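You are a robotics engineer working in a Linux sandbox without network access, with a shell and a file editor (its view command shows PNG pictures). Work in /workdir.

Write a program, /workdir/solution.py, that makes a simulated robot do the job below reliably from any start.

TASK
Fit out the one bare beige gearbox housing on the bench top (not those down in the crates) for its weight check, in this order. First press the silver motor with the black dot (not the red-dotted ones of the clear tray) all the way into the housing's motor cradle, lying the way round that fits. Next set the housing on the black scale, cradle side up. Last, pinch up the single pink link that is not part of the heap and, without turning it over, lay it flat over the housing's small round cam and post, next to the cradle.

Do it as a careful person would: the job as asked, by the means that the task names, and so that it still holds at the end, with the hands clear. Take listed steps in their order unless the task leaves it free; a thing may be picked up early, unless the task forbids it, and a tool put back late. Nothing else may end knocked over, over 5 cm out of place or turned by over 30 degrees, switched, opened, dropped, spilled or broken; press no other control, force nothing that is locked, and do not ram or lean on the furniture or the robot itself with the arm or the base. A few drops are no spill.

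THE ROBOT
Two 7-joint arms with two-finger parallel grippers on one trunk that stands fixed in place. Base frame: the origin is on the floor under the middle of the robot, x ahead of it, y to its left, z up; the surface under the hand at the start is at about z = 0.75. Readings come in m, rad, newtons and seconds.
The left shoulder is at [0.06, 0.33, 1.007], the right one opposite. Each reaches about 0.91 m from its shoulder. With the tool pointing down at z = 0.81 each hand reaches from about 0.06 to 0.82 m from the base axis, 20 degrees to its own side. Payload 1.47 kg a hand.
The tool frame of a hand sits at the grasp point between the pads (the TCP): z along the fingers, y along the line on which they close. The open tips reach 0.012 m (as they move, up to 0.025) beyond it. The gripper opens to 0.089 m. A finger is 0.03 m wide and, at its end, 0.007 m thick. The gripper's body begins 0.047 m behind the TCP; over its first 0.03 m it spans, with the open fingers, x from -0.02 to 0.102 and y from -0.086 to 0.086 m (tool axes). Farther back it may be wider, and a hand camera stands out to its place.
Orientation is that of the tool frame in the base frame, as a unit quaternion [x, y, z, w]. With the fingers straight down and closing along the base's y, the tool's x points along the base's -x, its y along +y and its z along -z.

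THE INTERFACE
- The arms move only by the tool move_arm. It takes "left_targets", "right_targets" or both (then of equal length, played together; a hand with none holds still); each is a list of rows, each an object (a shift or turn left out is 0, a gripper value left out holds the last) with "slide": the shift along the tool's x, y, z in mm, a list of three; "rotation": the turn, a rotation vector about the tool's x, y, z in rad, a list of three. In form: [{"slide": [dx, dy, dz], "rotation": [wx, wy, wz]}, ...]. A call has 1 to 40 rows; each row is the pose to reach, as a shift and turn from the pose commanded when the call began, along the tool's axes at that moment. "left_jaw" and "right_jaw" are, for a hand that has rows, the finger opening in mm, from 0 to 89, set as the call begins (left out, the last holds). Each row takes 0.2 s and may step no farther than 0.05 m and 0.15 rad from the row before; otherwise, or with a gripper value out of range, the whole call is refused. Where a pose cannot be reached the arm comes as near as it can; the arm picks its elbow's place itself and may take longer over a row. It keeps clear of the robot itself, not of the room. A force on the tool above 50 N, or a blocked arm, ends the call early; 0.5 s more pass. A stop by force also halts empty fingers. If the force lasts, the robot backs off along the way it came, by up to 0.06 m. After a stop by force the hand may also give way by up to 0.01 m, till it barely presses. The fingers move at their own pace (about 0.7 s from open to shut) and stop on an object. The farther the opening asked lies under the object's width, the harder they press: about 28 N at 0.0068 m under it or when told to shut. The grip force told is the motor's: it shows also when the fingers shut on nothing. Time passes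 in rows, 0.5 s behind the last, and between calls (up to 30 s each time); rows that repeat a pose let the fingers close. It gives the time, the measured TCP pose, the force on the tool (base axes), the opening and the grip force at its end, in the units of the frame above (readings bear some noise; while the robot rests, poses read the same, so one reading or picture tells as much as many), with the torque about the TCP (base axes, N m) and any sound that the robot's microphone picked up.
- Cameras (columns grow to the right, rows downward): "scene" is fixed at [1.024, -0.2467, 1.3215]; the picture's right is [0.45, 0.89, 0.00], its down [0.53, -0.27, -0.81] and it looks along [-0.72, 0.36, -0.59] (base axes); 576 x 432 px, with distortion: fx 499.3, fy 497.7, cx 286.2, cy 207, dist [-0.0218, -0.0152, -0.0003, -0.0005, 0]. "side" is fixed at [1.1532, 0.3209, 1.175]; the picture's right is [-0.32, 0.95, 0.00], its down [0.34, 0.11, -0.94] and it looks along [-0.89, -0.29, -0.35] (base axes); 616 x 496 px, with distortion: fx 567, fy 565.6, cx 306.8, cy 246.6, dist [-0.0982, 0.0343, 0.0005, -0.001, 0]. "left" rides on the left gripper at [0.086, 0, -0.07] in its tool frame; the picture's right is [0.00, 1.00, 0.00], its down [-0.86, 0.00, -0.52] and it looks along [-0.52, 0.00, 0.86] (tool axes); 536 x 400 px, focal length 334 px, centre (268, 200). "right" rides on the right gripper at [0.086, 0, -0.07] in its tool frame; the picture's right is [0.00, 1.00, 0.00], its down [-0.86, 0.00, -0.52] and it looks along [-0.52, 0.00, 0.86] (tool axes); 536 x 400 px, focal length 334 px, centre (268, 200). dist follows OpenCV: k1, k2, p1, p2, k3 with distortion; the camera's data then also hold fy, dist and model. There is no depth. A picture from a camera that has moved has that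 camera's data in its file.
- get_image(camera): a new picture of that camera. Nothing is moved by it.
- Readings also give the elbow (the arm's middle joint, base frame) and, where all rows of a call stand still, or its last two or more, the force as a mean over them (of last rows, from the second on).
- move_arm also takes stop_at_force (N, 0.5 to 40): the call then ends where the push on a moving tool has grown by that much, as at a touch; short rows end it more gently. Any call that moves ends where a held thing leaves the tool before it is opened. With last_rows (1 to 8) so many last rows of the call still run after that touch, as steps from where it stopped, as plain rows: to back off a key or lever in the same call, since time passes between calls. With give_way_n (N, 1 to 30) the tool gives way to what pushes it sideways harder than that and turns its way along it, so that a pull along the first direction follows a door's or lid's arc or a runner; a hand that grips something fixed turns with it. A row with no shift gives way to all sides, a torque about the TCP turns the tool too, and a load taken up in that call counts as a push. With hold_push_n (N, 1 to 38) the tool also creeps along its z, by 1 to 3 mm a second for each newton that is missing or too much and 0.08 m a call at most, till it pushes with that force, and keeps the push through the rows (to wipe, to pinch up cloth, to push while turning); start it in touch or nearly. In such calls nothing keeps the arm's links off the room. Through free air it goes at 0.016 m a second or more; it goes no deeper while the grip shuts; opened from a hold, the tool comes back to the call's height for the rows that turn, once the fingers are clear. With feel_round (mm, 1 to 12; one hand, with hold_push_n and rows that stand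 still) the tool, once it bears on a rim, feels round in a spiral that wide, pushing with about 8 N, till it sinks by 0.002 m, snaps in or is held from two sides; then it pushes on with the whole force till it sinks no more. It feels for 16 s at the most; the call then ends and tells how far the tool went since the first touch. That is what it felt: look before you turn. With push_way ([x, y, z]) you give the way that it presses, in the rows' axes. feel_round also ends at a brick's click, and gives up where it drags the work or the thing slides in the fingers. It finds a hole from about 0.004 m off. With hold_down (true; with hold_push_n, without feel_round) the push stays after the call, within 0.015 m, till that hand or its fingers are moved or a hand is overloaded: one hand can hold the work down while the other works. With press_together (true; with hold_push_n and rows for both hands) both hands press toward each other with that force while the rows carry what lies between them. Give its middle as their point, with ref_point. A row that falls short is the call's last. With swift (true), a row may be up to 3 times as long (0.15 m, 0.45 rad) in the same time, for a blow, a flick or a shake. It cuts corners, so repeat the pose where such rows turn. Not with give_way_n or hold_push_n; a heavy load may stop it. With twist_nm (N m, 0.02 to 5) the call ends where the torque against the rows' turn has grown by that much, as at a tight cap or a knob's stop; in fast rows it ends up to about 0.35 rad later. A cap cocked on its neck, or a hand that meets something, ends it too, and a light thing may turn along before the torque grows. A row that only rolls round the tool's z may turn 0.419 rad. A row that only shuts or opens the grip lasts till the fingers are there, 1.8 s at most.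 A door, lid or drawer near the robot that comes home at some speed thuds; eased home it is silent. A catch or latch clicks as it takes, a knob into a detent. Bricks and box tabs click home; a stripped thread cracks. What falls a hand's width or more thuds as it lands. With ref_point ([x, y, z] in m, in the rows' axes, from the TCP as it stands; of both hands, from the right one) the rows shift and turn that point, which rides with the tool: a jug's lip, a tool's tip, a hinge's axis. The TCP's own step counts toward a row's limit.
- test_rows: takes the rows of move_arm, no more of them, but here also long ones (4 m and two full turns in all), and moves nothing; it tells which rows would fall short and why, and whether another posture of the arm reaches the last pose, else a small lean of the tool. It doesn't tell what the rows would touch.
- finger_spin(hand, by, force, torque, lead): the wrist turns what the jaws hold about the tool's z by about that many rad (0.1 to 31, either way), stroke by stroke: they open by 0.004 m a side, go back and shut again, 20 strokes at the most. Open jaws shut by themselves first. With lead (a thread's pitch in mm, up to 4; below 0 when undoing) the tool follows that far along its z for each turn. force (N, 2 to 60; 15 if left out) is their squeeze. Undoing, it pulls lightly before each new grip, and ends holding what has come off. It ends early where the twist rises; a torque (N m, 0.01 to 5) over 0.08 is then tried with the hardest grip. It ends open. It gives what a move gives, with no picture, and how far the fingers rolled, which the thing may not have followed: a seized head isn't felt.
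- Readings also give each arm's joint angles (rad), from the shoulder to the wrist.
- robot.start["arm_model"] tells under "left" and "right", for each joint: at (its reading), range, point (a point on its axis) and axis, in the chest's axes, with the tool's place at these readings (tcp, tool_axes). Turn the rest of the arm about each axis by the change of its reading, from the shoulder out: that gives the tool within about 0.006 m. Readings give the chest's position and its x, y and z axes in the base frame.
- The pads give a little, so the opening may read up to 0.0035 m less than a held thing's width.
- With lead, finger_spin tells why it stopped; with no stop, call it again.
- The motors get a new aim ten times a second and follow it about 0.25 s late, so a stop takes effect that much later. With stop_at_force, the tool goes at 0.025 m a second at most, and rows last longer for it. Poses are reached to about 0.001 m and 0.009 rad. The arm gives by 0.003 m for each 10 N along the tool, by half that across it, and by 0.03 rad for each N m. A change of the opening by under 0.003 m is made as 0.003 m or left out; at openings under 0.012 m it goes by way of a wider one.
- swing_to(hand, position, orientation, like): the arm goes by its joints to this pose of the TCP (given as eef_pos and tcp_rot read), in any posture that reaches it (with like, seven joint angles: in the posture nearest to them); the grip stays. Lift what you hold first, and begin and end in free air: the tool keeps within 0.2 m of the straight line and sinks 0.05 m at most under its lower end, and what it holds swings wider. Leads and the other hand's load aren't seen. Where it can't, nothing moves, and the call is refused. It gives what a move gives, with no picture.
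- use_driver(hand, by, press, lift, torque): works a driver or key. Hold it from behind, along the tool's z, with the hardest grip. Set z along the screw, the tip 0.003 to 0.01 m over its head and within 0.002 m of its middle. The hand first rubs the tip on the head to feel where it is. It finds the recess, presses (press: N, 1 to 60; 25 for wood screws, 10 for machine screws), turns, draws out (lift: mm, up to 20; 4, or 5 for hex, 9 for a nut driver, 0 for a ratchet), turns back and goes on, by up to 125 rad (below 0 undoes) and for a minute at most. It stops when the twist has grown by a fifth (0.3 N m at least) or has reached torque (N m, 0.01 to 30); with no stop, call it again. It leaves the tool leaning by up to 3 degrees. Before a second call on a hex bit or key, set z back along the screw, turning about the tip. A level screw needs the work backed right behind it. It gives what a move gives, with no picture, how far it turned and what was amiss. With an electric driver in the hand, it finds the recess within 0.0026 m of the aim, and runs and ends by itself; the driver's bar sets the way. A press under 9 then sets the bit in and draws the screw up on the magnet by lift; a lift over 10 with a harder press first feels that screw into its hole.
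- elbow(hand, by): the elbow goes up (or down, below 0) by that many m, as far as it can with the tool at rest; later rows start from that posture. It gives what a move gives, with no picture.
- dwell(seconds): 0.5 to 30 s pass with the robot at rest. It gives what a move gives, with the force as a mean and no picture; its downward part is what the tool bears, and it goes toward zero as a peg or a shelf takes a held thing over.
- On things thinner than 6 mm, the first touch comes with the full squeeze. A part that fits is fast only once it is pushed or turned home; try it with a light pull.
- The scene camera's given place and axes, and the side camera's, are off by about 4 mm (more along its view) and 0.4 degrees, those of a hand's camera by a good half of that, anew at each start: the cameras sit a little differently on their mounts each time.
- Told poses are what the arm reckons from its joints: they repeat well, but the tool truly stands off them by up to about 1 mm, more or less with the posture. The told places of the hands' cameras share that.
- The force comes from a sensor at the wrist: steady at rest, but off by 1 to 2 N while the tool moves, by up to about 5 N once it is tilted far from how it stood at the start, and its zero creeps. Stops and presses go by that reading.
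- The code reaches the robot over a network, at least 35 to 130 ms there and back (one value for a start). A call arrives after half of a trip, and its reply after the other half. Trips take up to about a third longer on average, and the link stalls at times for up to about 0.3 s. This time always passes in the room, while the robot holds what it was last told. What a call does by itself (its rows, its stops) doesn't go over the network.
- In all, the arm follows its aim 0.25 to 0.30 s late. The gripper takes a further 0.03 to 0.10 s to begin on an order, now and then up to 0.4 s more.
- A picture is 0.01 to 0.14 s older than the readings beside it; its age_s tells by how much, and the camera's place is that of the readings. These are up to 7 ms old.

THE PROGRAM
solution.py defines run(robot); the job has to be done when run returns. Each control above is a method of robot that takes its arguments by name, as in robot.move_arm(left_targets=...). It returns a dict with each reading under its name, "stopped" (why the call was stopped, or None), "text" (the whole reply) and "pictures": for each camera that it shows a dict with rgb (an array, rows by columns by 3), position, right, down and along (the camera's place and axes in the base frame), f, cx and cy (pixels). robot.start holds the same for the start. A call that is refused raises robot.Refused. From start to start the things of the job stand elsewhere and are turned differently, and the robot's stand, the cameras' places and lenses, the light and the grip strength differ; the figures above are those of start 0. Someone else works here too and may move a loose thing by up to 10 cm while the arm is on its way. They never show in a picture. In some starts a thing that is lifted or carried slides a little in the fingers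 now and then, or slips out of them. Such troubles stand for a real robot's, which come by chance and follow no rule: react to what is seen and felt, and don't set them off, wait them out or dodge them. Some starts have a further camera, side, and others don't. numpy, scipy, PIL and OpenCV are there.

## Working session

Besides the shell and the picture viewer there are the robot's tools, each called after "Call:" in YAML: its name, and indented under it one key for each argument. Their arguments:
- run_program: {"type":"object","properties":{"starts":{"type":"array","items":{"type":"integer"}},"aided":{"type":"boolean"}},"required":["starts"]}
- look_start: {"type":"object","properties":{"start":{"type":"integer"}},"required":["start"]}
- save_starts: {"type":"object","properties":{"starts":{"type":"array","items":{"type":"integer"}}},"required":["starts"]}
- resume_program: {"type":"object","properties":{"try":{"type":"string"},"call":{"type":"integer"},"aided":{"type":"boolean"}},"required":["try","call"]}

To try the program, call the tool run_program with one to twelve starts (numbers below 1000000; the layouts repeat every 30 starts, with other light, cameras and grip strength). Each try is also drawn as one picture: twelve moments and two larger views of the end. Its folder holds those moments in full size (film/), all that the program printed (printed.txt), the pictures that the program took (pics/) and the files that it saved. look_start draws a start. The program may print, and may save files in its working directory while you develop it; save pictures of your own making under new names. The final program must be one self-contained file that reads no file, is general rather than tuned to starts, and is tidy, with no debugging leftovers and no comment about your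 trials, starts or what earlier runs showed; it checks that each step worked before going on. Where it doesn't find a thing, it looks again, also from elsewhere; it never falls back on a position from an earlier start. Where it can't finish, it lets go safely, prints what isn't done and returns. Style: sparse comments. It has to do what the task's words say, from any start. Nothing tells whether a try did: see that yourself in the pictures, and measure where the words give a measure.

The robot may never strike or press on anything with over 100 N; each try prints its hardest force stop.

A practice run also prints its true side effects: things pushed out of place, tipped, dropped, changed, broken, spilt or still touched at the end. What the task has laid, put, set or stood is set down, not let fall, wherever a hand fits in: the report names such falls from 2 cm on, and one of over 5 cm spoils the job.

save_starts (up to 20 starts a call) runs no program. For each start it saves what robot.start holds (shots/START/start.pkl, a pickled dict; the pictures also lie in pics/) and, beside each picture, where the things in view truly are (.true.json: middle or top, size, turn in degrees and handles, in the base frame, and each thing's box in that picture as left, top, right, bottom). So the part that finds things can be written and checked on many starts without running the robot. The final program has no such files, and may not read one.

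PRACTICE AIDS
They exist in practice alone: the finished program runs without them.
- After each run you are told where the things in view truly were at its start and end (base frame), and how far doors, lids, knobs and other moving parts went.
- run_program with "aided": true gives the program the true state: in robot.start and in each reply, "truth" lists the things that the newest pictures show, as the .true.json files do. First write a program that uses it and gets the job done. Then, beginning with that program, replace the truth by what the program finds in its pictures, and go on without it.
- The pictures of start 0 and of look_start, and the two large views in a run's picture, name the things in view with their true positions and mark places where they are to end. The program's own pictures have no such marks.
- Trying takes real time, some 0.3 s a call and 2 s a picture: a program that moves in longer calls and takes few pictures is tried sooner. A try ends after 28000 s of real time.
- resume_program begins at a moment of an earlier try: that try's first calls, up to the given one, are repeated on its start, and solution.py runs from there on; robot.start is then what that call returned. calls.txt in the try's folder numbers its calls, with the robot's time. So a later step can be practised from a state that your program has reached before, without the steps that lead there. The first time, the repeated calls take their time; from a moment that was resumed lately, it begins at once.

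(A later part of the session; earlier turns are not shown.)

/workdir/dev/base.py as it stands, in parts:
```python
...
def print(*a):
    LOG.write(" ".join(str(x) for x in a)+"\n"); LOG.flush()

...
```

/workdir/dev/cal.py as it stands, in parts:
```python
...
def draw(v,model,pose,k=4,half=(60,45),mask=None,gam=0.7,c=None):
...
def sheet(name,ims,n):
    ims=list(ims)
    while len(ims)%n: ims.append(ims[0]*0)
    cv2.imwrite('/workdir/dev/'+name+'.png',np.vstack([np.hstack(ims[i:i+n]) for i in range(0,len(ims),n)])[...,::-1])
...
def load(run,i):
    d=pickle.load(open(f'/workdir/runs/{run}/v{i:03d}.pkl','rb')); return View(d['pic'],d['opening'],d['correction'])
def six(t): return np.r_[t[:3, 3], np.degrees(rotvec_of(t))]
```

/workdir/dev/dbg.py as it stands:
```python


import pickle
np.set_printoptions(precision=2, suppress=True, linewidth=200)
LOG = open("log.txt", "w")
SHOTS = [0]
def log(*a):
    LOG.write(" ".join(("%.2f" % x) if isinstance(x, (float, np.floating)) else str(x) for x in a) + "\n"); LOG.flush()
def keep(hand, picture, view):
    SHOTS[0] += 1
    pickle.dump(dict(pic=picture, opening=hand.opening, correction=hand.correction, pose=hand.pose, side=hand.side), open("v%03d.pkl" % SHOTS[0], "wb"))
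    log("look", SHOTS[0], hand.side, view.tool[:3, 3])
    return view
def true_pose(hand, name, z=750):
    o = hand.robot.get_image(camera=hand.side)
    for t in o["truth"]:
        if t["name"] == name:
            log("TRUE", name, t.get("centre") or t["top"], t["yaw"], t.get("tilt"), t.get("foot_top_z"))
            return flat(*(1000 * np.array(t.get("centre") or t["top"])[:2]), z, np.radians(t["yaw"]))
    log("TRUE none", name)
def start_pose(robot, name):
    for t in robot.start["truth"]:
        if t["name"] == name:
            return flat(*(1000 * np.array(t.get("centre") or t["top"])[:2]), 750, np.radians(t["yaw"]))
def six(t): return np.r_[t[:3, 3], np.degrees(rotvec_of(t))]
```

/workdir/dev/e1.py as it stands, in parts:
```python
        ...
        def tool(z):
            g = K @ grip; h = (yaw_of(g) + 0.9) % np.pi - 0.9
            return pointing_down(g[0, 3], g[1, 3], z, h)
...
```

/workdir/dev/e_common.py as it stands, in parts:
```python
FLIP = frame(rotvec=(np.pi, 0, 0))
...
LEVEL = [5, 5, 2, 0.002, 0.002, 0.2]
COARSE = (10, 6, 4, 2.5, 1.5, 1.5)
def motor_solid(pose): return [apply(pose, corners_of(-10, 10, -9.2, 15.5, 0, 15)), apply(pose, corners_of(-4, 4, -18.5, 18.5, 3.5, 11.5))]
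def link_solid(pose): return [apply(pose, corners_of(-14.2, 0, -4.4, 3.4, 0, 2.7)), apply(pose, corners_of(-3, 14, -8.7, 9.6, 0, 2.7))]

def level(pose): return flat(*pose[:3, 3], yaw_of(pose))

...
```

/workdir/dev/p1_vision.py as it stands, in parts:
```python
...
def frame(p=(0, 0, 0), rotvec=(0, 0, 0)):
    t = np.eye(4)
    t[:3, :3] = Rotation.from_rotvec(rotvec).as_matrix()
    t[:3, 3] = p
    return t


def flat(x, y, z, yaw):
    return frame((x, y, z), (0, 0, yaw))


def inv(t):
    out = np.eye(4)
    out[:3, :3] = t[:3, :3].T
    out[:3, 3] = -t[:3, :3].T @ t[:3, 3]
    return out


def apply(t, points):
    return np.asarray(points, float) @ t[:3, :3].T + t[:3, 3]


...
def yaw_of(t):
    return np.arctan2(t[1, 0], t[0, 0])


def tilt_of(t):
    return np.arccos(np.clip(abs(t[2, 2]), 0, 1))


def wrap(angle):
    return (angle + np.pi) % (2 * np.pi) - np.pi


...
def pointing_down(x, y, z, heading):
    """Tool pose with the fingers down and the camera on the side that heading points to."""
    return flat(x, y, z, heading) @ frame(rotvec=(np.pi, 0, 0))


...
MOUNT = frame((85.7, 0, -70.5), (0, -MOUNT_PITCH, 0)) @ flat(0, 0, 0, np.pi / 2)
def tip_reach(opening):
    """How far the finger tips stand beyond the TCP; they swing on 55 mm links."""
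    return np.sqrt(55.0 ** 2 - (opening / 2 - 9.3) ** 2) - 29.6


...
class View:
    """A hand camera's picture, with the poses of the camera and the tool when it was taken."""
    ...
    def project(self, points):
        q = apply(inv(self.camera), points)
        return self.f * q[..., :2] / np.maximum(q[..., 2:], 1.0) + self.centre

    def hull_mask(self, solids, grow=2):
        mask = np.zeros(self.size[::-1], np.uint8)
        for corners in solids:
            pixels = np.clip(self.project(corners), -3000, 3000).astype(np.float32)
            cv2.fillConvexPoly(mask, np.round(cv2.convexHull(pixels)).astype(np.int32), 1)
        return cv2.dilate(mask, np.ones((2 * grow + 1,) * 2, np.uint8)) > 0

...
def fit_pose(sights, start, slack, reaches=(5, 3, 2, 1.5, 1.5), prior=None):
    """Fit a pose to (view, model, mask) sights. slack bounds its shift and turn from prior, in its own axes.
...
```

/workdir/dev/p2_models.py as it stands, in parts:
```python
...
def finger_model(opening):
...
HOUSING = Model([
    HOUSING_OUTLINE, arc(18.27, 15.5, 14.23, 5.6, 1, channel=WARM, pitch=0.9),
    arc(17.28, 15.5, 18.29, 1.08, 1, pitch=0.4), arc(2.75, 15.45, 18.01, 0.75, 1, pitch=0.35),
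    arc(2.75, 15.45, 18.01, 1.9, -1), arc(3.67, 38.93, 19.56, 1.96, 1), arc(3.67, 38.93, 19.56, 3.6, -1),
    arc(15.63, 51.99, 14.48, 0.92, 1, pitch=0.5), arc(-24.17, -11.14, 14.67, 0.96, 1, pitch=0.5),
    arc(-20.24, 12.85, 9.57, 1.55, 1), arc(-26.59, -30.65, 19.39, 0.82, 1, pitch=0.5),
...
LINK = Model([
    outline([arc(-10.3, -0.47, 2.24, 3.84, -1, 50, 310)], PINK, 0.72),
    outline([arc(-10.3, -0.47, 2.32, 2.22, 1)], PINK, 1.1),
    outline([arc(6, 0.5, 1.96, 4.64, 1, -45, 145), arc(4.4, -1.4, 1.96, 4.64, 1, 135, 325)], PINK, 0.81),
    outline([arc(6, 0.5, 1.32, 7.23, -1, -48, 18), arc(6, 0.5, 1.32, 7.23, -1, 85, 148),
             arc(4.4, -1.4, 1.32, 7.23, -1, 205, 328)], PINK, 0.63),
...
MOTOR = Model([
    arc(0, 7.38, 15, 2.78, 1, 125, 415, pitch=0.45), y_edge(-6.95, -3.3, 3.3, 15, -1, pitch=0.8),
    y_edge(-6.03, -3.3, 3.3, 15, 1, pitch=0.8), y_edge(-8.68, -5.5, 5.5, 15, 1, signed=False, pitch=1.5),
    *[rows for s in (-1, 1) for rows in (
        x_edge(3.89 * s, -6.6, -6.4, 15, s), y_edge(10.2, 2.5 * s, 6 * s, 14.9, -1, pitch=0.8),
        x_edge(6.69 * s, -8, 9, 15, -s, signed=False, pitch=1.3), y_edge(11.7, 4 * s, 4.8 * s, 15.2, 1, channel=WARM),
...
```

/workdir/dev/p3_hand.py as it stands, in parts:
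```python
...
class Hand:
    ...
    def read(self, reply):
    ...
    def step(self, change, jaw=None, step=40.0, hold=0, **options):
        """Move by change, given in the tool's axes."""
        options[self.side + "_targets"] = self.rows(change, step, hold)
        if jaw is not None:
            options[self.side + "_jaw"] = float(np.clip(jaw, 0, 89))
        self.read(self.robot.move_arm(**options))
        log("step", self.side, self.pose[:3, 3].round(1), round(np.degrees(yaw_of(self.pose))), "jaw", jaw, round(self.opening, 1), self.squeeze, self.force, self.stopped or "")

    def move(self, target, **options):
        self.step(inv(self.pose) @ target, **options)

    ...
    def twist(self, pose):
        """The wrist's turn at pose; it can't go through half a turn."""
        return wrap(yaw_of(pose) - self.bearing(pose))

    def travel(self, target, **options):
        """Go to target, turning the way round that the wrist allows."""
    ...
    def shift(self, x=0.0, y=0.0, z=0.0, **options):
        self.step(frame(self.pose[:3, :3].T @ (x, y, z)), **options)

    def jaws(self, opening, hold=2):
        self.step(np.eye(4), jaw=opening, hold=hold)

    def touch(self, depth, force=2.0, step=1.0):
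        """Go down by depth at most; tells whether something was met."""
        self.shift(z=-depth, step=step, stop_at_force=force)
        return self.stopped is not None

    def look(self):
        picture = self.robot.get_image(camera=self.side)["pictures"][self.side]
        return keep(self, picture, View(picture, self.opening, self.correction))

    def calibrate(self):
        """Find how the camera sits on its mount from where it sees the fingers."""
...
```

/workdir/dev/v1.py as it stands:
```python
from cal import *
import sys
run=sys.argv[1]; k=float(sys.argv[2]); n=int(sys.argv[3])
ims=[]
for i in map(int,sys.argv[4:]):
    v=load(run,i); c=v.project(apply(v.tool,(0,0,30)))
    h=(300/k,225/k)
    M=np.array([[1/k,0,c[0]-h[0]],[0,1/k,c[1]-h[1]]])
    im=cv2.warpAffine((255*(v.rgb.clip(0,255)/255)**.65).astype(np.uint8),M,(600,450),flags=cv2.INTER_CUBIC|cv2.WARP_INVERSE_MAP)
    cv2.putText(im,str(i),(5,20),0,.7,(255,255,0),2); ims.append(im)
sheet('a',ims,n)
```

View /workdir/start0/pics/000_scene.png

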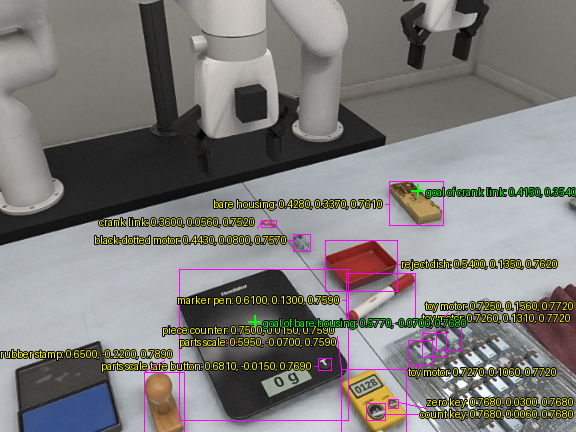

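```bash
cd /workdir; ls runs runs/015_start13 | head -60; cat runs/015_start13/log.txt | grep -E "WIN|calib" | head -40; python -c "
import json
for t in json.load(open('shots/0/pics/000_scene.true.json')) if isinstance(json.load(open('shots/0/pics/000_scene.true.json')),list) else json.load(open('shots/0/pics/000_scene.true.json')).items(): print(str(t)[:260])
" 2>&1 | head -40
```

```text
runs:
003_start0
004_start0
004_start2
004_start7
005_start0
005_start2
006_start0
006_start13
006_start21
007_start13
008_start13
009_start0
010_start0
011_start13
012_start0
013_start0
013_start2
014_start0
014_start13
014_start21
015_start13

runs/015_start13:
calls.txt
film
film.png
log.txt
pics
printed.txt
solution.py
v001.pkl
v002.pkl
v003.pkl
v004.pkl
v005.pkl
v006.pkl
v007.pkl
v008.pkl
v009.pkl
v010.pkl
v011.pkl
v012.pkl
v013.pkl
v014.pkl
v015.pkl
v016.pkl
v017.pkl
v018.pkl
v019.pkl
v020.pkl
v021.pkl
v022.pkl
v023.pkl
v024.pkl
v025.pkl
v026.pkl
v027.pkl
v028.pkl
v029.pkl
calibrated [-0.72 -2.97  0.08] [-3.62  0.54  1.88] 0.77
WIN 0 True [-16.2   38.76  12.96] [390.98 180.01 749.21] -> [-16.3   35.69  10.78   0.23  -0.63  -0.82] [-16.26  38.69  10.79] [390.76 179.74 749.39]
WIN    push [ 0.1  0.2 -0.1] [-16.12  35.85   9.63   0.31  -0.69  -0.81] [-16.08  38.85   9.65] [391.08 179.77 749.53]
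WIN 0.20 False [-16.33  38.85  14.12] [390.88 179.8  749.01] -> [-16.73  35.9    9.07   1.43  -1.1   -0.19] [-16.72  38.9    9.15] [390.91 179.78 749.33]
WIN    push [-0.7  0.2  2.9] [-16.63  35.97   8.55   1.4   -1.09  -0.1 ] [-16.62  38.97   8.62] [391.02 179.6  749.52]
WIN 0.40 True [-16.28  39.37  12.83] [390.94 179.61 749.27] -> [-16.05  36.63  11.2    1.22  -1.99  -0.3 ] [-16.03  39.63  11.26] [391.23 179.27 749.13]
WIN    push [ 0.8 -0.2  1.9] [-16.1   36.71  11.05   1.47  -1.95  -0.64] [-16.07  39.71  11.13] [390.86 179.2  749.2 ]
WIN 0.60 True [-16.16  39.54  13.25] [390.85 179.23 749.01] -> [-16.68  36.31  10.89   2.16  -1.22   0.3 ] [-16.7  39.3  11. ] [391.18 179.02 749.34]
WIN    push [-0.3  0.   2.5] [-16.48  36.43  10.89   2.19  -1.18   0.36] [-16.5   39.42  11.01] [391.17 179.02 749.22]
WIN 0.80 True [-16.38  39.73  13.67] [391.01 179.18 749.32] -> [-16.47  36.66  11.09   1.64  -0.42   0.18] [-16.48  39.66  11.18] [391.22 178.95 749.06]
WIN    push [-0.4  0.   2.5] [-16.44  36.73  11.06   1.76  -0.38   0.12] [-16.45  39.73  11.15] [391.47 178.91 749.08]
WIN 1.00 True [-16.4   39.89  13.48] [391.44 178.67 749.14] -> [-16.34  36.92  11.88   0.67  -0.66   0.25] [-16.35  39.92  11.91] [391.55 178.49 749.17]
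WIN    push [0.4 0.2 2. ] [-16.75  36.43  11.1    0.22  -0.37   0.87] [-16.8   39.43  11.11] [391.77 178.45 748.96]
WIN -0.20 True [-16.38  38.61  13.64] [391.42 178.46 749.14] -> [-16.48  35.68   8.91  -0.02   0.69  -0.23] [-16.47  38.68   8.91] [391.54 178.38 749.05]
WIN    push [0.1 0.3 1.8] [-16.24  35.78   8.71  -0.24   0.57  -0.2 ] [-16.23  38.78   8.69] [391.54 178.32 749.05]
WIN 0.10 True [-16.33  39.26  13.13] [391.57 178.35 749.24] -> [-16.71  36.03  11.14   0.22   0.95  -0.04] [-16.71  39.03  11.15] [391.47 178.33 749.14]
WIN    push [-0.5  0.4  2.5] [-16.72  36.12  11.11   0.5    1.04  -0.06] [-16.71  39.12  11.14] [391.57 178.3  749.15]
WIN 0.30 True [-16.32  39.25  13.56] [391.6  178.11 749.15] -> [-16.44  36.3   11.49  -1.18   0.25  -0.16] [-16.44  39.3   11.43] [391.68 178.33 749.19]
WIN    push [-0.2  0.1  2.4] [-16.32  36.44  11.36  -1.14   0.26   0.01] [-16.32  39.44  11.3 ] [391.82 178.3  749.32]
WIN 0.50 True [-16.3   39.44  13.66] [391.14 177.91 749.33] -> [-16.41  36.45  11.62  -2.37   0.09  -0.01] [-16.41  39.45  11.49] [391.26 178.19 749.28]
WIN    push [-0.2  0.1  2.7] [-16.26  36.52  11.59  -2.35  -0.07   0.18] [-16.26  39.52  11.46] [391.43 178.17 749.24]
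('time_s', 0.0)
('things', [{'name': 'bare housing', 'centre': [0.428, 0.337, 0.761], 'size': [0.057, 0.12, 0.022], 'yaw': 81.0, 'tilt': 0, 'foot_top_z': [0.75, 0.772], 'box': [389, 181, 443, 225]}, {'name': 'parts scale pan', 'top': [0.577, -0.07, 0.768], 'size': [0.146, 0.1
```

```bash
cd /workdir/dev; cat > t5.py <<'E'
from cal import *
import sys
ims=[]
for run in sys.argv[1:]:
    S=[]
    for i in (1,2):
        d=pickle.load(open(f'/workdir/runs/{run}/v{i:03d}.pkl','rb'))
        u=View(d['pic'],d['opening']); u.camera=MOUNT.copy(); S.append((u,finger_model(d['opening']),u.fingers&False))
        print(run,d['opening'],d['pic'].get('age_s'))
    T,q=fit_pose(S,np.eye(4),[1.5,1.5,1.5,.004,.004,.004],reaches=(12,6,3,1.5,1.5)); print(six(T),q)
    for u,m,k in S:
        print('  single',fit_pose([(u,m,k)],T,[1e-4]*6,reaches=(1.5,))[1])
        for s in (-1,1):
            if u.opening<50 and s>0: continue
            c=u.project(apply(T,(8,s*(u.opening/2+3) if u.opening>50 else 0,tip_reach(u.opening)-12)))
            ims.append(draw(u,m,T,k=4,half=(62,55),mask=k,gam=.5,c=c))
sheet('a',ims,3)
E
python t5.py 015_start13 011_start13
```

```text
015_start13 88.8 0.125
015_start13 19.599999999999998 0.118
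[-2.26  0.74 -1.28  0.08  0.21 -0.08] 0.7734671
  single 0.7951876
  single 0.75533897
011_start13 88.8 0.117
011_start13 19.599999999999998 0.12
[ 0.1  -0.46 -2.12 -0.12 -0.05  0.22] 0.98084754
  single 0.9478352
  single 1.0
```

View /workdir/dev/a.png

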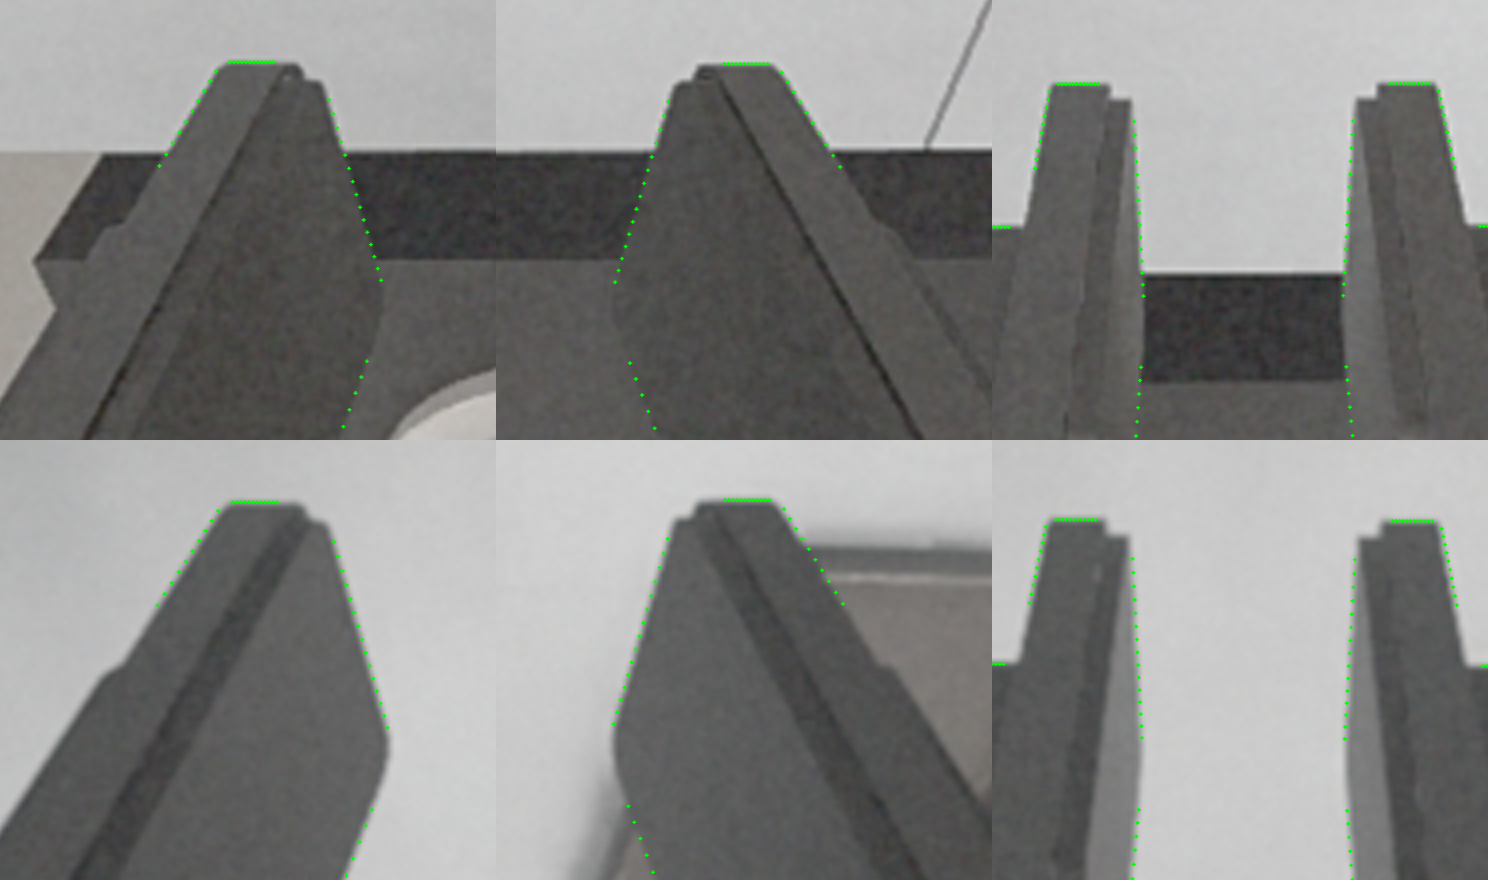

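```bash
cd /workdir/dev; cat > e5.py <<'E'
MOTOR_SEAT = flat(-16.3, 35.82, 2.0, 0)
LINK_SEAT = flat(13.05, 15.94, 13.5, 0)
def best(A, *poses):
    return min((np.eye(4), flat(0, 0, 0, np.pi)), key=lambda f: max(abs(A.twist(p @ f)) for p in poses))
def overhead(x, y, height, heading=0):
    return flat(x, y, 750 + height, heading - np.pi / 2) @ FLIP @ inv(MOUNT)

def insert(A, H, held, model, solid, seat, key, rim, entered, weights, tol, extra=lambda H: []):
    for it in range(40):
        v = A.look()
        P, q2 = fit_pose([(v, model, v.fingers)], v.tool @ held, [3, 3, .03, .01, .01, .2])
        held = inv(v.tool) @ P
        H, q = fit_pose([(v, HOUSING, v.fingers | v.hull_mask(solid(P) + extra(H)))], level(H), LEVEL, COARSE if it == 0 else (5, 3, 2, 1.5))
        G = H @ seat
        point = apply(P, key)
        e = apply(G, key) - point; turn = wrap(yaw_of(G) - yaw_of(P)); gap = -e[2]
        el = G[:3, :3].T @ e
        miss = np.hypot(*(el[:2] * weights))
        log("RES ins", el, np.degrees(turn), q, q2, six(FLIP @ held), "tilt", np.degrees(tilt_of(v.tool)), A.force)
        if gap < entered:
            return H, held, True
        lean = point - v.tool[:3, 3] - (0, 0, 0)
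        upright = level(v.tool @ FLIP) @ FLIP
        lean = point - apply(upright @ held, key)
        if np.hypot(*(e + lean)[:2]) > 1.3 or abs(turn) > 0.02 or gap > rim + 4:
            if gap < rim + 0.5:
                A.shift(z=2); continue
            want = frame(apply(G, key) + (0, 0, rim + 1.5)) @ flat(0, 0, 0, turn) @ frame(-apply(upright @ held, key)) @ upright
            A.step(inv(v.tool) @ want, step=10)
        elif miss > tol and gap > rim - 1:
            if A.force[2] > 1.2: A.shift(z=1); continue
            arm = point - v.tool[:3, 3]
            w = np.array([-e[1], e[0], 0]) / arm[2]
            A.step(frame(rotvec=v.tool[:3, :3].T @ w))
        elif A.force[2] > 2.5:
            A.shift(z=2)
        else:
            A.shift(z=-1)
    return H, held, False

def run(robot):
    L, R = Hand(robot, "left"), Hand(robot, "right")
    H, M, K = (start_pose(robot, n) for n in ("bare housing", "black-dotted motor", "crank link"))
    pan = start_pose(robot, "parts scale pan")
    R.travel(pointing_down(380, -250, 900, np.pi / 2)); R.shift(z=-80); R.calibrate()
    R.travel(overhead(370, -80, 350), jaw=89); R.look()
    R.travel(overhead(590, -120, 350)); R.look()
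    R.travel(pointing_down(330, -400, 950, 0))
    A = L; A.travel(pointing_down(380, 250, 900, -np.pi / 2)); A.shift(z=-80); A.calibrate()
    A.travel(overhead(370, 250, 350), jaw=89); A.look()
    # motor
    grip = flat(0, 0, 5.5 + tip_reach(37), 0) @ FLIP
    grip = grip @ best(A, M @ grip, H @ MOTOR_SEAT @ grip)
    A.travel(frame((0, 0, 40)) @ M @ grip, jaw=48); M = true_pose(A, "black-dotted motor")
    A.move(frame((0, 0, 18)) @ M @ grip); v = A.look()
    M, q = fit_pose([(v, MOTOR, v.fingers)], M, [5, 5, .3, .001, .001, .2], COARSE); log("RES motor", six(M), q)
    A.step(inv(v.tool) @ M @ grip, step=10, stop_at_force=4); A.jaws(20, hold=3); log("RES grip", A.opening, A.squeeze, A.force)
    v = A.look(); M, q = fit_pose([(v, MOTOR, v.fingers)], M, [5, 5, .3, .05, .05, .2], COARSE); held = inv(v.tool) @ M; log("RES held", six(FLIP @ held), q)
    A.shift(z=40)
    for rep in range(2):
        A.travel(frame((0, 0, 35)) @ H @ MOTOR_SEAT @ inv(held)); H = true_pose(A, "bare housing")
    H, held, ok = insert(A, H, held, MOTOR, motor_solid, MOTOR_SEAT, (0, 3, 0), 9.4, 7.6, (0.5, 1), 0.13)
    A.touch(3)
    A.jaws(42); v = A.look()
    M, q = fit_pose([(v, MOTOR, v.fingers)], v.tool @ held, [5, 5, 5, .2, .2, .2], COARSE); log("RES released", six(inv(H) @ M), q); true_pose(A, "black-dotted motor")
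    A.shift(z=15); A.jaws(8)
    A.move(H @ MOTOR_SEAT @ flat(-2, 3, 15 + 10 + tip_reach(8), 0) @ flat(0, 0, 0, yaw_of(grip)) @ FLIP)
    A.touch(14)
    for i in range(14):
        v = A.look(); H2, q = fit_pose([(v, HOUSING, v.fingers | v.hull_mask(motor_solid(H @ MOTOR_SEAT)))], H, LEVEL)
        log("RES press", A.force, A.stopped, apply(inv(H2) @ v.tool, (0, 0, tip_reach(A.opening))), q)
        if A.force[2] > 30: break
        A.shift(z=-1.5)
    A.shift(z=30); A.jaws(68); v = A.look()
    H, q = fit_pose([(v, HOUSING, v.fingers | v.hull_mask(motor_solid(H @ MOTOR_SEAT)))], H, LEVEL, COARSE)
    M, q2 = fit_pose([(v, MOTOR, v.fingers)], H @ MOTOR_SEAT, [5, 5, 5, .2, .2, .2], COARSE); log("RES pressed", six(inv(H) @ M), q, q2); true_pose(A, "black-dotted motor"); true_pose(A, "bare housing")
    # housing
    A.shift(z=80); A.travel(pointing_down(330, 400, 950, 0)); A = R
    grip = flat(-3.3, -7, 3 + tip_reach(52), np.pi / 2) @ FLIP
    grip = grip @ best(A, H @ grip)
    A.travel(frame((0, 0, 100)) @ H @ grip, jaw=68); A.shift(z=-70); v = A.look()
    H, q = fit_pose([(v, HOUSING, v.fingers | v.hull_mask(motor_solid(H @ MOTOR_SEAT)))], H, LEVEL, COARSE)
    A.step(inv(v.tool) @ H @ grip, step=10, stop_at_force=4); A.jaws(40, hold=3); log("RES grip", A.opening, A.squeeze, A.force)
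    A.shift(z=40); H = flat(pan[0, 3], pan[1, 3], 768, np.pi)
    A.travel(frame((0, 0, 20)) @ H @ grip); log("RES carried", A.opening, A.force)
    A.shift(z=-14); A.touch(10); A.jaws(68); A.shift(z=60); H = true_pose(A, "bare housing", 768)
    # link
    grip = flat(1.79, -0.75, tip_reach(35), 0.329 + np.pi / 2) @ FLIP
    grip = grip @ best(A, K @ grip, H @ LINK_SEAT @ grip)
    for rep in range(2):
        A.travel(frame((0, 0, 50)) @ K @ grip, jaw=36); K = true_pose(A, "crank link")
    A.move(frame((0, 0, 7)) @ K @ grip); v = A.look()
    K, q = fit_pose([(v, LINK, v.fingers)], K, [5, 5, .3, .001, .001, .2], COARSE)
    A.step(inv(v.tool) @ frame((0, 0, 3)) @ K @ grip); A.touch(8); A.shift(z=-1.5); A.jaws(20, hold=3); log("RES grip", A.opening, A.squeeze, A.force)
    held = inv(grip); held[2, 3] = tip_reach(29.2) - 0.2
    A.shift(z=10, step=3); v = A.look()
    K, q = fit_pose([(v, LINK, v.fingers)], v.tool @ held, [3, 3, .03, .01, .01, .2], COARSE); held = inv(v.tool) @ K
    A.shift(z=40)
    A.travel(frame((0, 0, 15)) @ H @ LINK_SEAT @ inv(held)); H = true_pose(A, "bare housing", 768)
    H, held, ok = insert(A, H, held, LINK, link_solid, LINK_SEAT, (-10.3, -0.47, 0), 3.8, 1.5, (1, 1), 0.15, lambda H: motor_solid(H @ MOTOR_SEAT))
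    A.touch(4); v = A.look()
    K, q2 = fit_pose([(v, LINK, v.fingers)], v.tool @ held, [3, 3, .03, .01, .01, .2])
    H, q = fit_pose([(v, HOUSING, v.fingers | v.hull_mask(link_solid(K) + motor_solid(H @ MOTOR_SEAT)))], level(H), LEVEL)
    rel = inv(H @ LINK_SEAT) @ K; log("RES touched", A.stopped, A.force, six(rel), q, q2)
    A.jaws(34.5); A.shift(z=15); v = A.look()
    K, q2 = fit_pose([(v, LINK, v.fingers)], H @ LINK_SEAT, [3, 3, 3, .2, .2, .2], COARSE)
    H, q = fit_pose([(v, HOUSING, v.fingers | v.hull_mask(link_solid(K) + motor_solid(H @ MOTOR_SEAT)))], level(H), LEVEL)
    log("RES final", six(inv(H @ LINK_SEAT) @ K), q, q2); true_pose(A, "crank link"); true_pose(A, "cam and post")
    A.shift(z=100)
E
cat p1_vision.py p2_models.py dbg.py p3_hand.py e_common.py e5.py > ../solution.py; python -c "
exec(open('../solution.py').read())
print(overhead(370,-80,350).round(2)); print((overhead(370,-80,350)@MOUNT).round(2))"
```

```text
[[  0.86   0.     0.52 333.12]
 [  0.    -1.    -0.   -80.  ]
 [  0.52   0.    -0.86 995.34]
 [  0.     0.     0.     1.  ]]
[[   0.   -1.   -0.  370.]
 [  -1.   -0.   -0.  -80.]
 [  -0.    0.   -1. 1100.]
 [   0.    0.    0.    1.]]
```

Call:
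run_program:
  starts: [13]
  aided: true

```text
start 13: the program ran to its end; ended at 153 s after 199 calls; force stops 0; side effects: none; picture: runs/016_start13/film.png
truly, at the start (base frame, m): bare housing middle [0.391, 0.18, 0.761], turned -59.0 degrees; parts scale pan top [0.577, -0.07, 0.768], turned 90.0 degrees; crank link middle [0.333, 0.028, 0.752], turned 97.0 degrees; cam and post top [0.412, 0.176, 0.765], turned -59.0 degrees; parts scale middle [0.595, -0.07, 0.759], turned 90.0 degrees; reject dish middle [0.54, 0.135, 0.762], turned 90.0 degrees; rubber stamp middle [0.65, -0.22, 0.789], turned -180.0 degrees; black-dotted motor middle [0.443, 0.08, 0.757], turned 90.0 degrees; marker pen middle [0.61, 0.13, 0.759], turned 102.0 degrees; ink pad middle [0.575, -0.325, 0.758], turned 90.0 degrees; parts scale tare button middle [0.681, -0.015, 0.769], slid to -0.0 (shut 0.0, open 0.002); toy motor middle [0.725, 0.182, 0.772], turned 92.0 degrees; toy motor middle [0.725, 0.156, 0.772], turned 91.0 degrees; toy motor middle [0.726, 0.132, 0.772], turned 93.0 degrees; toy motor middle [0.727, 0.107, 0.772], turned 92.0 degrees; toy motor middle [0.767, 0.208, 0.772], turned 91.0 degrees
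truly, at the end (base frame, m): bare housing middle [0.58, -0.071, 0.779], turned -179.0 degrees; parts scale pan top [0.577, -0.07, 0.768], turned 90.0 degrees; crank link middle [0.566, -0.088, 0.785], turned 178.0 degrees; cam and post top [0.566, -0.087, 0.783], turned -179.0 degrees; black-dotted motor middle [0.596, -0.107, 0.777], turned -179.0 degrees; parts scale middle [0.595, -0.07, 0.759], turned 90.0 degrees; parts scale tare button middle [0.681, -0.015, 0.769], slid to -0.0 (shut 0.0, open 0.002); rubber stamp middle [0.65, -0.22, 0.789], turned -180.0 degrees; contact arm middle [0.806, -0.1, 0.826], turned to 100.0 degrees (shut -4.0, open 100.0); piece counter middle [0.75, 0.015, 0.759], turned 90.0 degrees; count key middle [0.768, 0.006, 0.768], slid to -0.0 (shut 0.0, open 0.002); marker pen middle [0.61, 0.13, 0.759], turned 102.0 degrees; reject dish middle [0.54, 0.135, 0.762], turned 90.0 degrees; zero key middle [0.768, 0.03, 0.768], slid to -0.0 (shut 0.0, open 0.002); ink pad middle [0.575, -0.325, 0.758], turned 90.0 degrees; toy motor middle [0.727, 0.107, 0.772], turned 92.0 degrees
truly, parts that move: parts scale tare button slides from 0 (shut) to 2 (open) mm: -0 at the start, -0 to -0 on the way, -0 at the end; contact arm turns from -4 (shut) to 100 (open) degrees: 100 at the start, 100 to 100 on the way, 100 at the end; count key slides from 0 (shut) to 2 (open) mm: -0 at the start, -0 to -0 on the way, -0 at the end; zero key slides from 0 (shut) to 2 (open) mm: -0 at the start, -0 to -0 on the way, -0 at the end
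```

```bash
cd /workdir; grep -E "RES|TRUE|calib" runs/016_start13/log.txt | cut -c1-190
```

```text
calibrated [ 0.37 -0.91  1.87] [ 0.87 -0.81 -4.17] 0.99
calibrated [-0.9  -3.01  0.18] [-3.96  2.17  1.91] 1.00
TRUE black-dotted motor [0.443, 0.08, 0.757] 90.00 0 [0.75, 0.765]
RES motor [442.55  81.54 749.9   -0.     0.    90.18] 0.93
RES grip 36.40 28.10 [0.2 0.1 0. ]
RES held [  0.07  -0.1  -30.5    0.35  -1.34  -0.48] 0.93
TRUE bare housing [0.391, 0.18, 0.761] -59.00 0 [0.75, 0.772]
TRUE bare housing [0.391, 0.18, 0.761] -59.00 0 [0.75, 0.772]
RES ins [  0.52  -0.14 -34.47] 0.10 0.93 0.94 [  0.1   -0.14 -30.5    0.38  -1.62  -0.68] tilt 1.37 [-0.1 -0.3 -0.1]
RES ins [ -0.19   0.12 -10.92] 0.13 0.92 0.92 [  0.05  -0.11 -30.5    0.41  -1.54  -0.77] tilt 0.15 [ 0.  -0.1 -0.5]
RES ins [  0.56  -0.22 -10.66] 0.45 0.95 0.91 [  0.01  -0.09 -30.51   0.49  -1.45  -0.94] tilt 0.42 [-0.1 -0.1 -0.1]
RES ins [ -0.22   0.02 -10.58] 0.46 0.92 0.88 [ -0.02  -0.07 -30.51   0.52  -1.38  -0.97] tilt 0.71 [-0.1  0.1 -0.2]
RES ins [ -0.19   0.03 -10.51] 0.53 0.94 0.88 [ -0.03  -0.06 -30.51   0.57  -1.33  -1.05] tilt 0.70 [-0.1  0.  -0.2]
RES ins [-0.27 -0.1  -9.28] 0.58 0.93 0.87 [ -0.05  -0.06 -30.51   0.62  -1.29  -1.09] tilt 0.70 [-0.3  0.  -0.4]
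RES ins [-0.09 -0.07 -9.13] 0.59 0.94 0.87 [ -0.07  -0.04 -30.51   0.67  -1.24  -1.08] tilt 0.63 [-0.2  0.  -0.1]
RES ins [-0.14 -0.02 -8.05] 0.64 0.94 0.85 [ -0.08  -0.04 -30.51   0.76  -1.22  -1.2 ] tilt 0.61 [-0.2  0.1 -0.1]
RES ins [-0.16 -0.09 -7.08] 0.70 0.93 0.85 [ -0.07  -0.02 -30.52   0.8   -1.25  -1.18] tilt 0.60 [-0.2 -0.1 -0.1]
RES released [-16.22  35.27   2.91  -0.1   -0.47   0.64] 0.94
TRUE black-dotted motor [0.413, 0.213, 0.761] -58.00 0 [0.753, 0.768]
RES press [0.1 0.  0.2] stopped in row 12 (left hand): the force on the tool changed by as much as was asked; the commanded pose now lies on the row's line, as far along as the tool got [-18
RES press [-1.3  0.5  5. ] None [-18.48  39.27  17.39] 0.94
RES press [-0.8  0.7  6.7] None [-18.49  39.26  17.42] 0.95
RES press [-1.9  1.   9.4] None [-18.48  39.28  17.38] 0.95
RES press [-4.   1.7 14.4] None [-18.46  39.27  17.16] 0.96
RES press [-3.9  1.7 14.8] None [-18.54  39.07  16.31] 0.94
RES press [-4.8  0.6 18.6] None [-18.54  39.14  16.27] 0.97
RES press [-4.3  0.7 20.6] None [-18.53  39.1   16.29] 0.96
RES press [-6.1  1.6 25.5] None [-18.51  39.17  16.29] 0.95
RES press [-7.2  2.2 28.3] None [-18.51  39.24  16.27] 0.96
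RES press [-8.8  3.  33. ] None [-15.3   42.35  18.66] 0.24
RES pressed [-16.42  35.88   1.8    0.96   0.7   -0.67] 0.95 0.93
TRUE black-dotted motor [0.414, 0.213, 0.759] -58.00 0 [0.752, 0.767]
TRUE bare housing [0.391, 0.181, 0.761] -58.00 0 [0.75, 0.772]
RES grip 52.00 27.80 [ 0.4  0.  -0.3]
RES carried 52.00 [ 0.1  0.7 -0.7]
TRUE bare housing [0.58, -0.069, 0.779] -180.00 0 [0.768, 0.79]
TRUE crank link [0.333, 0.028, 0.752] 97.00 0 [0.75, 0.753]
TRUE crank link [0.333, 0.028, 0.752] 97.00 0 [0.75, 0.753]
RES grip 29.20 26.00 [-0.9 -1.   4.4]
TRUE bare housing [0.58, -0.069, 0.779] -180.00 0 [0.768, 0.79]
RES ins [  2.13   2.53 -14.56] -0.37 0.79 0.72 [ -0.99  -0.99 -24.94   0.11   0.16  71.55] tilt 0.33 [-0.2  0.3 -0.7]
RES ins [-0.1  -0.19 -5.53] -0.02 0.75 0.76 [ -1.16  -0.8  -24.94   0.15   0.39  71.14] tilt 0.23 [ 0.   0.2 -0.5]
RES ins [-0.14  0.2  -5.97] 0.45 0.71 0.73 [ -1.08  -0.83 -24.94   0.29   0.27  70.76] tilt 0.49 [ 0.4  0.4 -0.5]
RES ins [ 0.17  0.09 -5.97] 0.28 0.74 0.73 [ -1.18  -0.82 -24.94   0.34   0.27  70.85] tilt 0.81 [ 0.1  0.2 -0.4]
RES ins [ 0.01 -0.05 -5.92] 0.02 0.70 0.69 [ -1.22  -0.84 -24.94   0.5    0.37  71.14] tilt 0.21 [ 0.3  0.2 -0.1]
RES ins [ 0.14  0.11 -5.1 ] -0.31 0.76 0.74 [ -1.12  -0.85 -24.94   0.53   0.33  71.37] tilt 0.28 [-0.3  0.7  1.9]
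RES ins [-0.05 -0.04 -5.19] 0.08 0.75 0.77 [ -1.21  -0.88 -24.94   0.54   0.48  70.92] tilt 0.18 [-0.4  0.4  0.7]
RES ins [ 0.29  0.03 -5.22] -0.01 0.71 0.68 [ -1.24  -0.89 -24.94   0.41   0.48  71.1 ] tilt 0.30 [0.  0.4 1.8]
RES ins [ 0.16 -0.   -5.2 ] -0.18 0.72 0.75 [ -1.21  -0.86 -24.94   0.42   0.6   71.28] tilt 0.20 [0.  0.3 0.8]
RES ins [ 0.25  0.09 -5.18] 0.01 0.72 0.75 [ -1.13  -0.95 -24.94   0.68   0.68  71.09] tilt 0.22 [0.1 0.  0.1]
RES ins [ 0.02 -0.08 -5.18] 0.58 0.71 0.76 [ -1.22  -0.83 -24.94   0.58   0.67  70.53] tilt 0.32 [-0.1 -0.1 -0.5]
RES ins [ 0.09  0.23 -5.22] -0.13 0.73 0.71 [ -1.15  -0.82 -24.94   0.58   0.65  71.2 ] tilt 0.21 [0.  0.1 1.5]
RES ins [-0.46  0.06 -5.28] 0.37 0.70 0.69 [ -1.12  -0.79 -24.94   0.61   0.71  70.66] tilt 0.32 [ 0.2 -0.2  0.2]
RES ins [ 0.25  0.3  -5.21] -0.07 0.69 0.75 [ -1.14  -0.9  -24.94   0.62   0.79  71.22] tilt 0.22 [ 0.   0.1 -0.3]
RES ins [-0.3   0.02 -5.4 ] 0.86 0.73 0.75 [ -1.16  -0.83 -24.94   0.53   0.7   70.44] tilt 1.32 [ 0.1 -0.3 -0.4]
RES ins [ 0.02 -0.22 -5.17] 0.53 0.74 0.71 [ -1.23  -0.84 -24.94   0.58   0.65  70.76] tilt 1.46 [-0.1  0.1 -0.5]
RES ins [ 0.06 -0.18 -5.16] 0.89 0.71 0.68 [ -1.16  -0.88 -24.94   0.68   0.6   70.48] tilt 1.04 [ 0.1  0.2 -0.3]
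RES ins [-0.37  0.41 -5.37] 1.01 0.72 0.78 [ -1.01  -0.76 -24.94   0.87   0.81  70.39] tilt 0.74 [ 0.1  0.1 -0.3]
RES ins [ 0.31 -0.15 -5.25] 0.69 0.68 0.78 [ -1.13  -0.8  -24.94   1.06   0.88  70.81] tilt 1.68 [ 0.1  0.2 -0.5]
RES ins [ 0.16 -0.09 -5.12] 0.67 0.71 0.74 [ -1.17  -0.86 -24.94   1.2    0.96  70.77] tilt 1.31 [ 0.1  0.3 -0.3]
RES ins [-0.44  0.71 -5.08] 0.56 0.70 0.79 [ -1.15  -0.88 -24.94   1.17   1.1   70.94] tilt 0.61 [ 0.2 -0.2 -0.3]
RES ins [-0.18 -0.62 -5.23] 1.17 0.70 0.74 [ -1.1   -0.85 -24.94   1.2    1.12  70.48] tilt 2.61 [ 0.1 -0.2 -0.1]
RES ins [ 0.23  1.34 -5.47] -0.69 0.71 0.77 [ -1.11  -0.79 -24.94   1.37   1.12  71.15] tilt 0.39 [-0.3  0.  -0.5]
RES ins [-0.65 -0.58 -5.55] 0.29 0.72 0.73 [ -1.11  -0.83 -24.94   1.47   1.15  70.77] tilt 0.11 [ 0.  -0.1 -0.6]
RES ins [ 0.76 -0.66 -5.5 ] 0.16 0.73 0.75 [ -1.15  -0.86 -24.94   1.46   1.1   70.96] tilt 1.79 [0.1 0.4 0.1]
RES ins [ 0.32  0.29 -5.57] 0.49 0.71 0.79 [ -1.15  -0.93 -24.94   1.49   0.98  70.65] tilt 0.42 [-0.2  0.3 -0.5]
RES ins [-0.46  0.05 -5.15] 0.42 0.71 0.72 [ -1.16  -0.93 -24.94   1.57   1.09  70.73] tilt 0.99 [ 0.3  0.1 -0.3]
RES ins [-0.25 -0.12 -5.26] 1.45 0.69 0.60 [ -1.08  -0.78 -24.94   1.63   1.22  69.74] tilt 0.76 [ 0.3  0.3 -0.2]
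RES ins [-0.13  0.6  -5.41] -1.37 0.75 0.69 [ -1.13  -0.98 -24.94   1.72   1.38  71.01] tilt 0.14 [ 0.4  0.  -0.4]
RES ins [-0.12  0.17 -5.47] -0.05 0.70 0.73 [ -1.17  -0.82 -24.94   1.8    1.51  70.91] tilt 0.12 [ 0.   0.2 -0.5]
RES ins [-0.13 -0.6  -5.63] 0.55 0.73 0.79 [ -1.14  -0.81 -24.94   1.91   1.47  70.56] tilt 0.51 [ 0.5  0.  -0.3]
RES ins [ 0.05  0.73 -5.52] 0.16 0.72 0.77 [ -1.02  -0.98 -24.94   1.96   1.64  71.  ] tilt 1.00 [-0.2 -0.1 -0.3]
RES ins [-0.15 -0.76 -5.35] 1.04 0.70 0.75 [ -1.2   -0.95 -24.94   2.     1.66  70.33] tilt 0.97 [-0.1 -0.1 -0.1]
RES ins [ 0.1   0.35 -5.21] 1.05 0.69 0.72 [ -1.04  -0.77 -24.94   2.04   1.72  70.44] tilt 1.57 [-0.2  0.1 -0.3]
RES ins [ 0.46  0.21 -5.52] 1.41 0.70 0.68 [ -1.12  -0.97 -24.94   2.16   1.76  69.98] tilt 0.99 [ 0.2 -0.1 -0.6]
RES ins [-0.2   0.64 -5.23] -0.55 0.72 0.77 [ -1.02  -0.89 -24.94   2.27   1.81  70.68] tilt 0.36 [ 0.1  0.4 -0.6]
RES ins [ 0.28 -0.   -5.13] -0.71 0.72 0.71 [ -1.05  -0.98 -24.94   2.4    1.9   70.89] tilt 1.29 [-0.1 -0.1 -0.4]
RES ins [ 0.19 -0.01 -5.2 ] -0.61 0.74 0.75 [ -1.07  -0.88 -24.94   2.47   1.91  70.79] tilt 1.28 [0.3 0.3 0.1]
RES ins [-0.46 -0.28 -5.1 ] -0.27 0.70 0.67 [ -1.13  -0.73 -24.93   2.43   1.84  70.48] tilt 1.49 [0.1 0.1 0. ]
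RES ins [-0.43 -0.13 -5.26] -0.02 0.73 0.75 [ -1.09  -0.85 -24.94   2.36   1.96  70.19] tilt 0.81 [0.5 0.  0.1]
RES touched stopped in row 3 (right hand): the force on the tool changed by as much as was asked; the commanded pose now lies on the row's line, as far along as the tool got [ 0.  -0.5  0.2]
RES final [ 0.61 -1.49  2.74  3.04  0.4  -3.64] 0.75 0.82
TRUE crank link [0.566, -0.088, 0.785] 178.00 0 [0.783, 0.786]
TRUE cam and post [0.566, -0.087, 0.783] -179.00 None None
```

View /workdir/runs/016_start13/film.png

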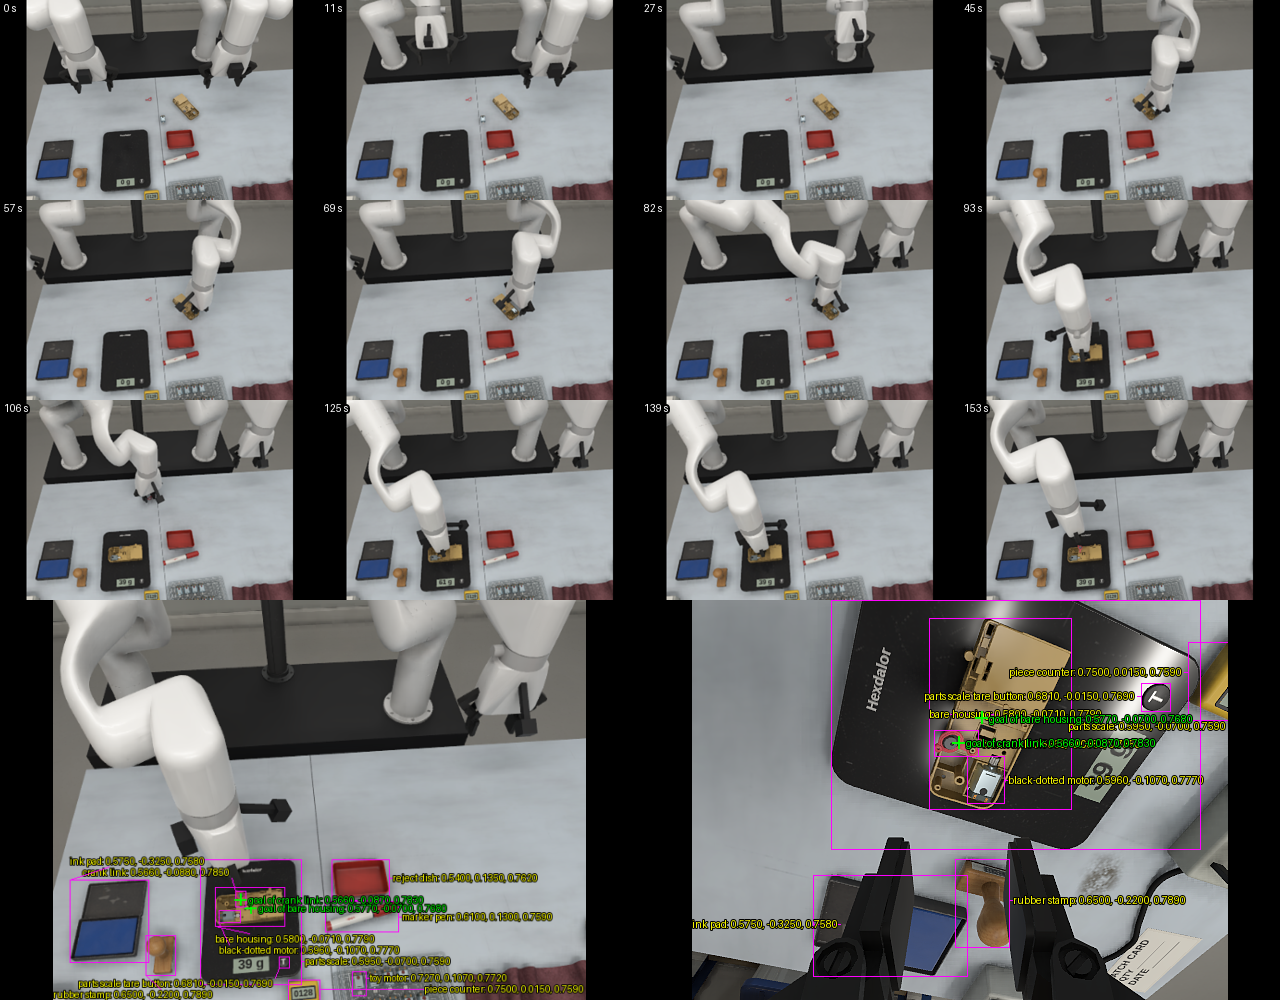

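```bash
cd /workdir/dev; grep -n "look" ../runs/016_start13/log.txt | tail -3; grep -n -B1 "RES ins" ../runs/016_start13/log.txt | grep look | sed -n '10,16p'; python v1.py 016_start13 3 3 35 36 39 43 76 77
```

```text
259:look 74 right [564.75 -88.04 811.6 ]
263:look 75 right [564.8  -88.05 811.2 ]
267:look 76 right [564.9  -87.47 826.22]
142-look 35 right [566.72 -83.22 821.62]
145-look 36 right [564.65 -86.09 812.04]
148-look 37 right [564.7  -85.53 812.22]
151-look 38 right [564.49 -85.51 811.95]
154-look 39 right [564.64 -85.35 812.19]
157-look 40 right [564.87 -86.07 811.46]
160-look 41 right [564.23 -86.15 811.49]Traceback (most recent call last):
  File "/workdir/dev/v1.py", line 6, in <module>
    v=load(run,i); c=v.project(apply(v.tool,(0,0,30)))
  File "/workdir/dev/cal.py", line 58, in load
    d=pickle.load(open(f'/workdir/runs/{run}/v{i:03d}.pkl','rb')); return View(d['pic'],d['opening'],d['correction'])
                  ~~~~^^^^^^^^^^^^^^^^^^^^^^^^^^^^^^^^^^^^^^^^^^
FileNotFoundError: [Errno 2] No such file or directory: '/workdir/runs/016_start13/v077.pkl'
```

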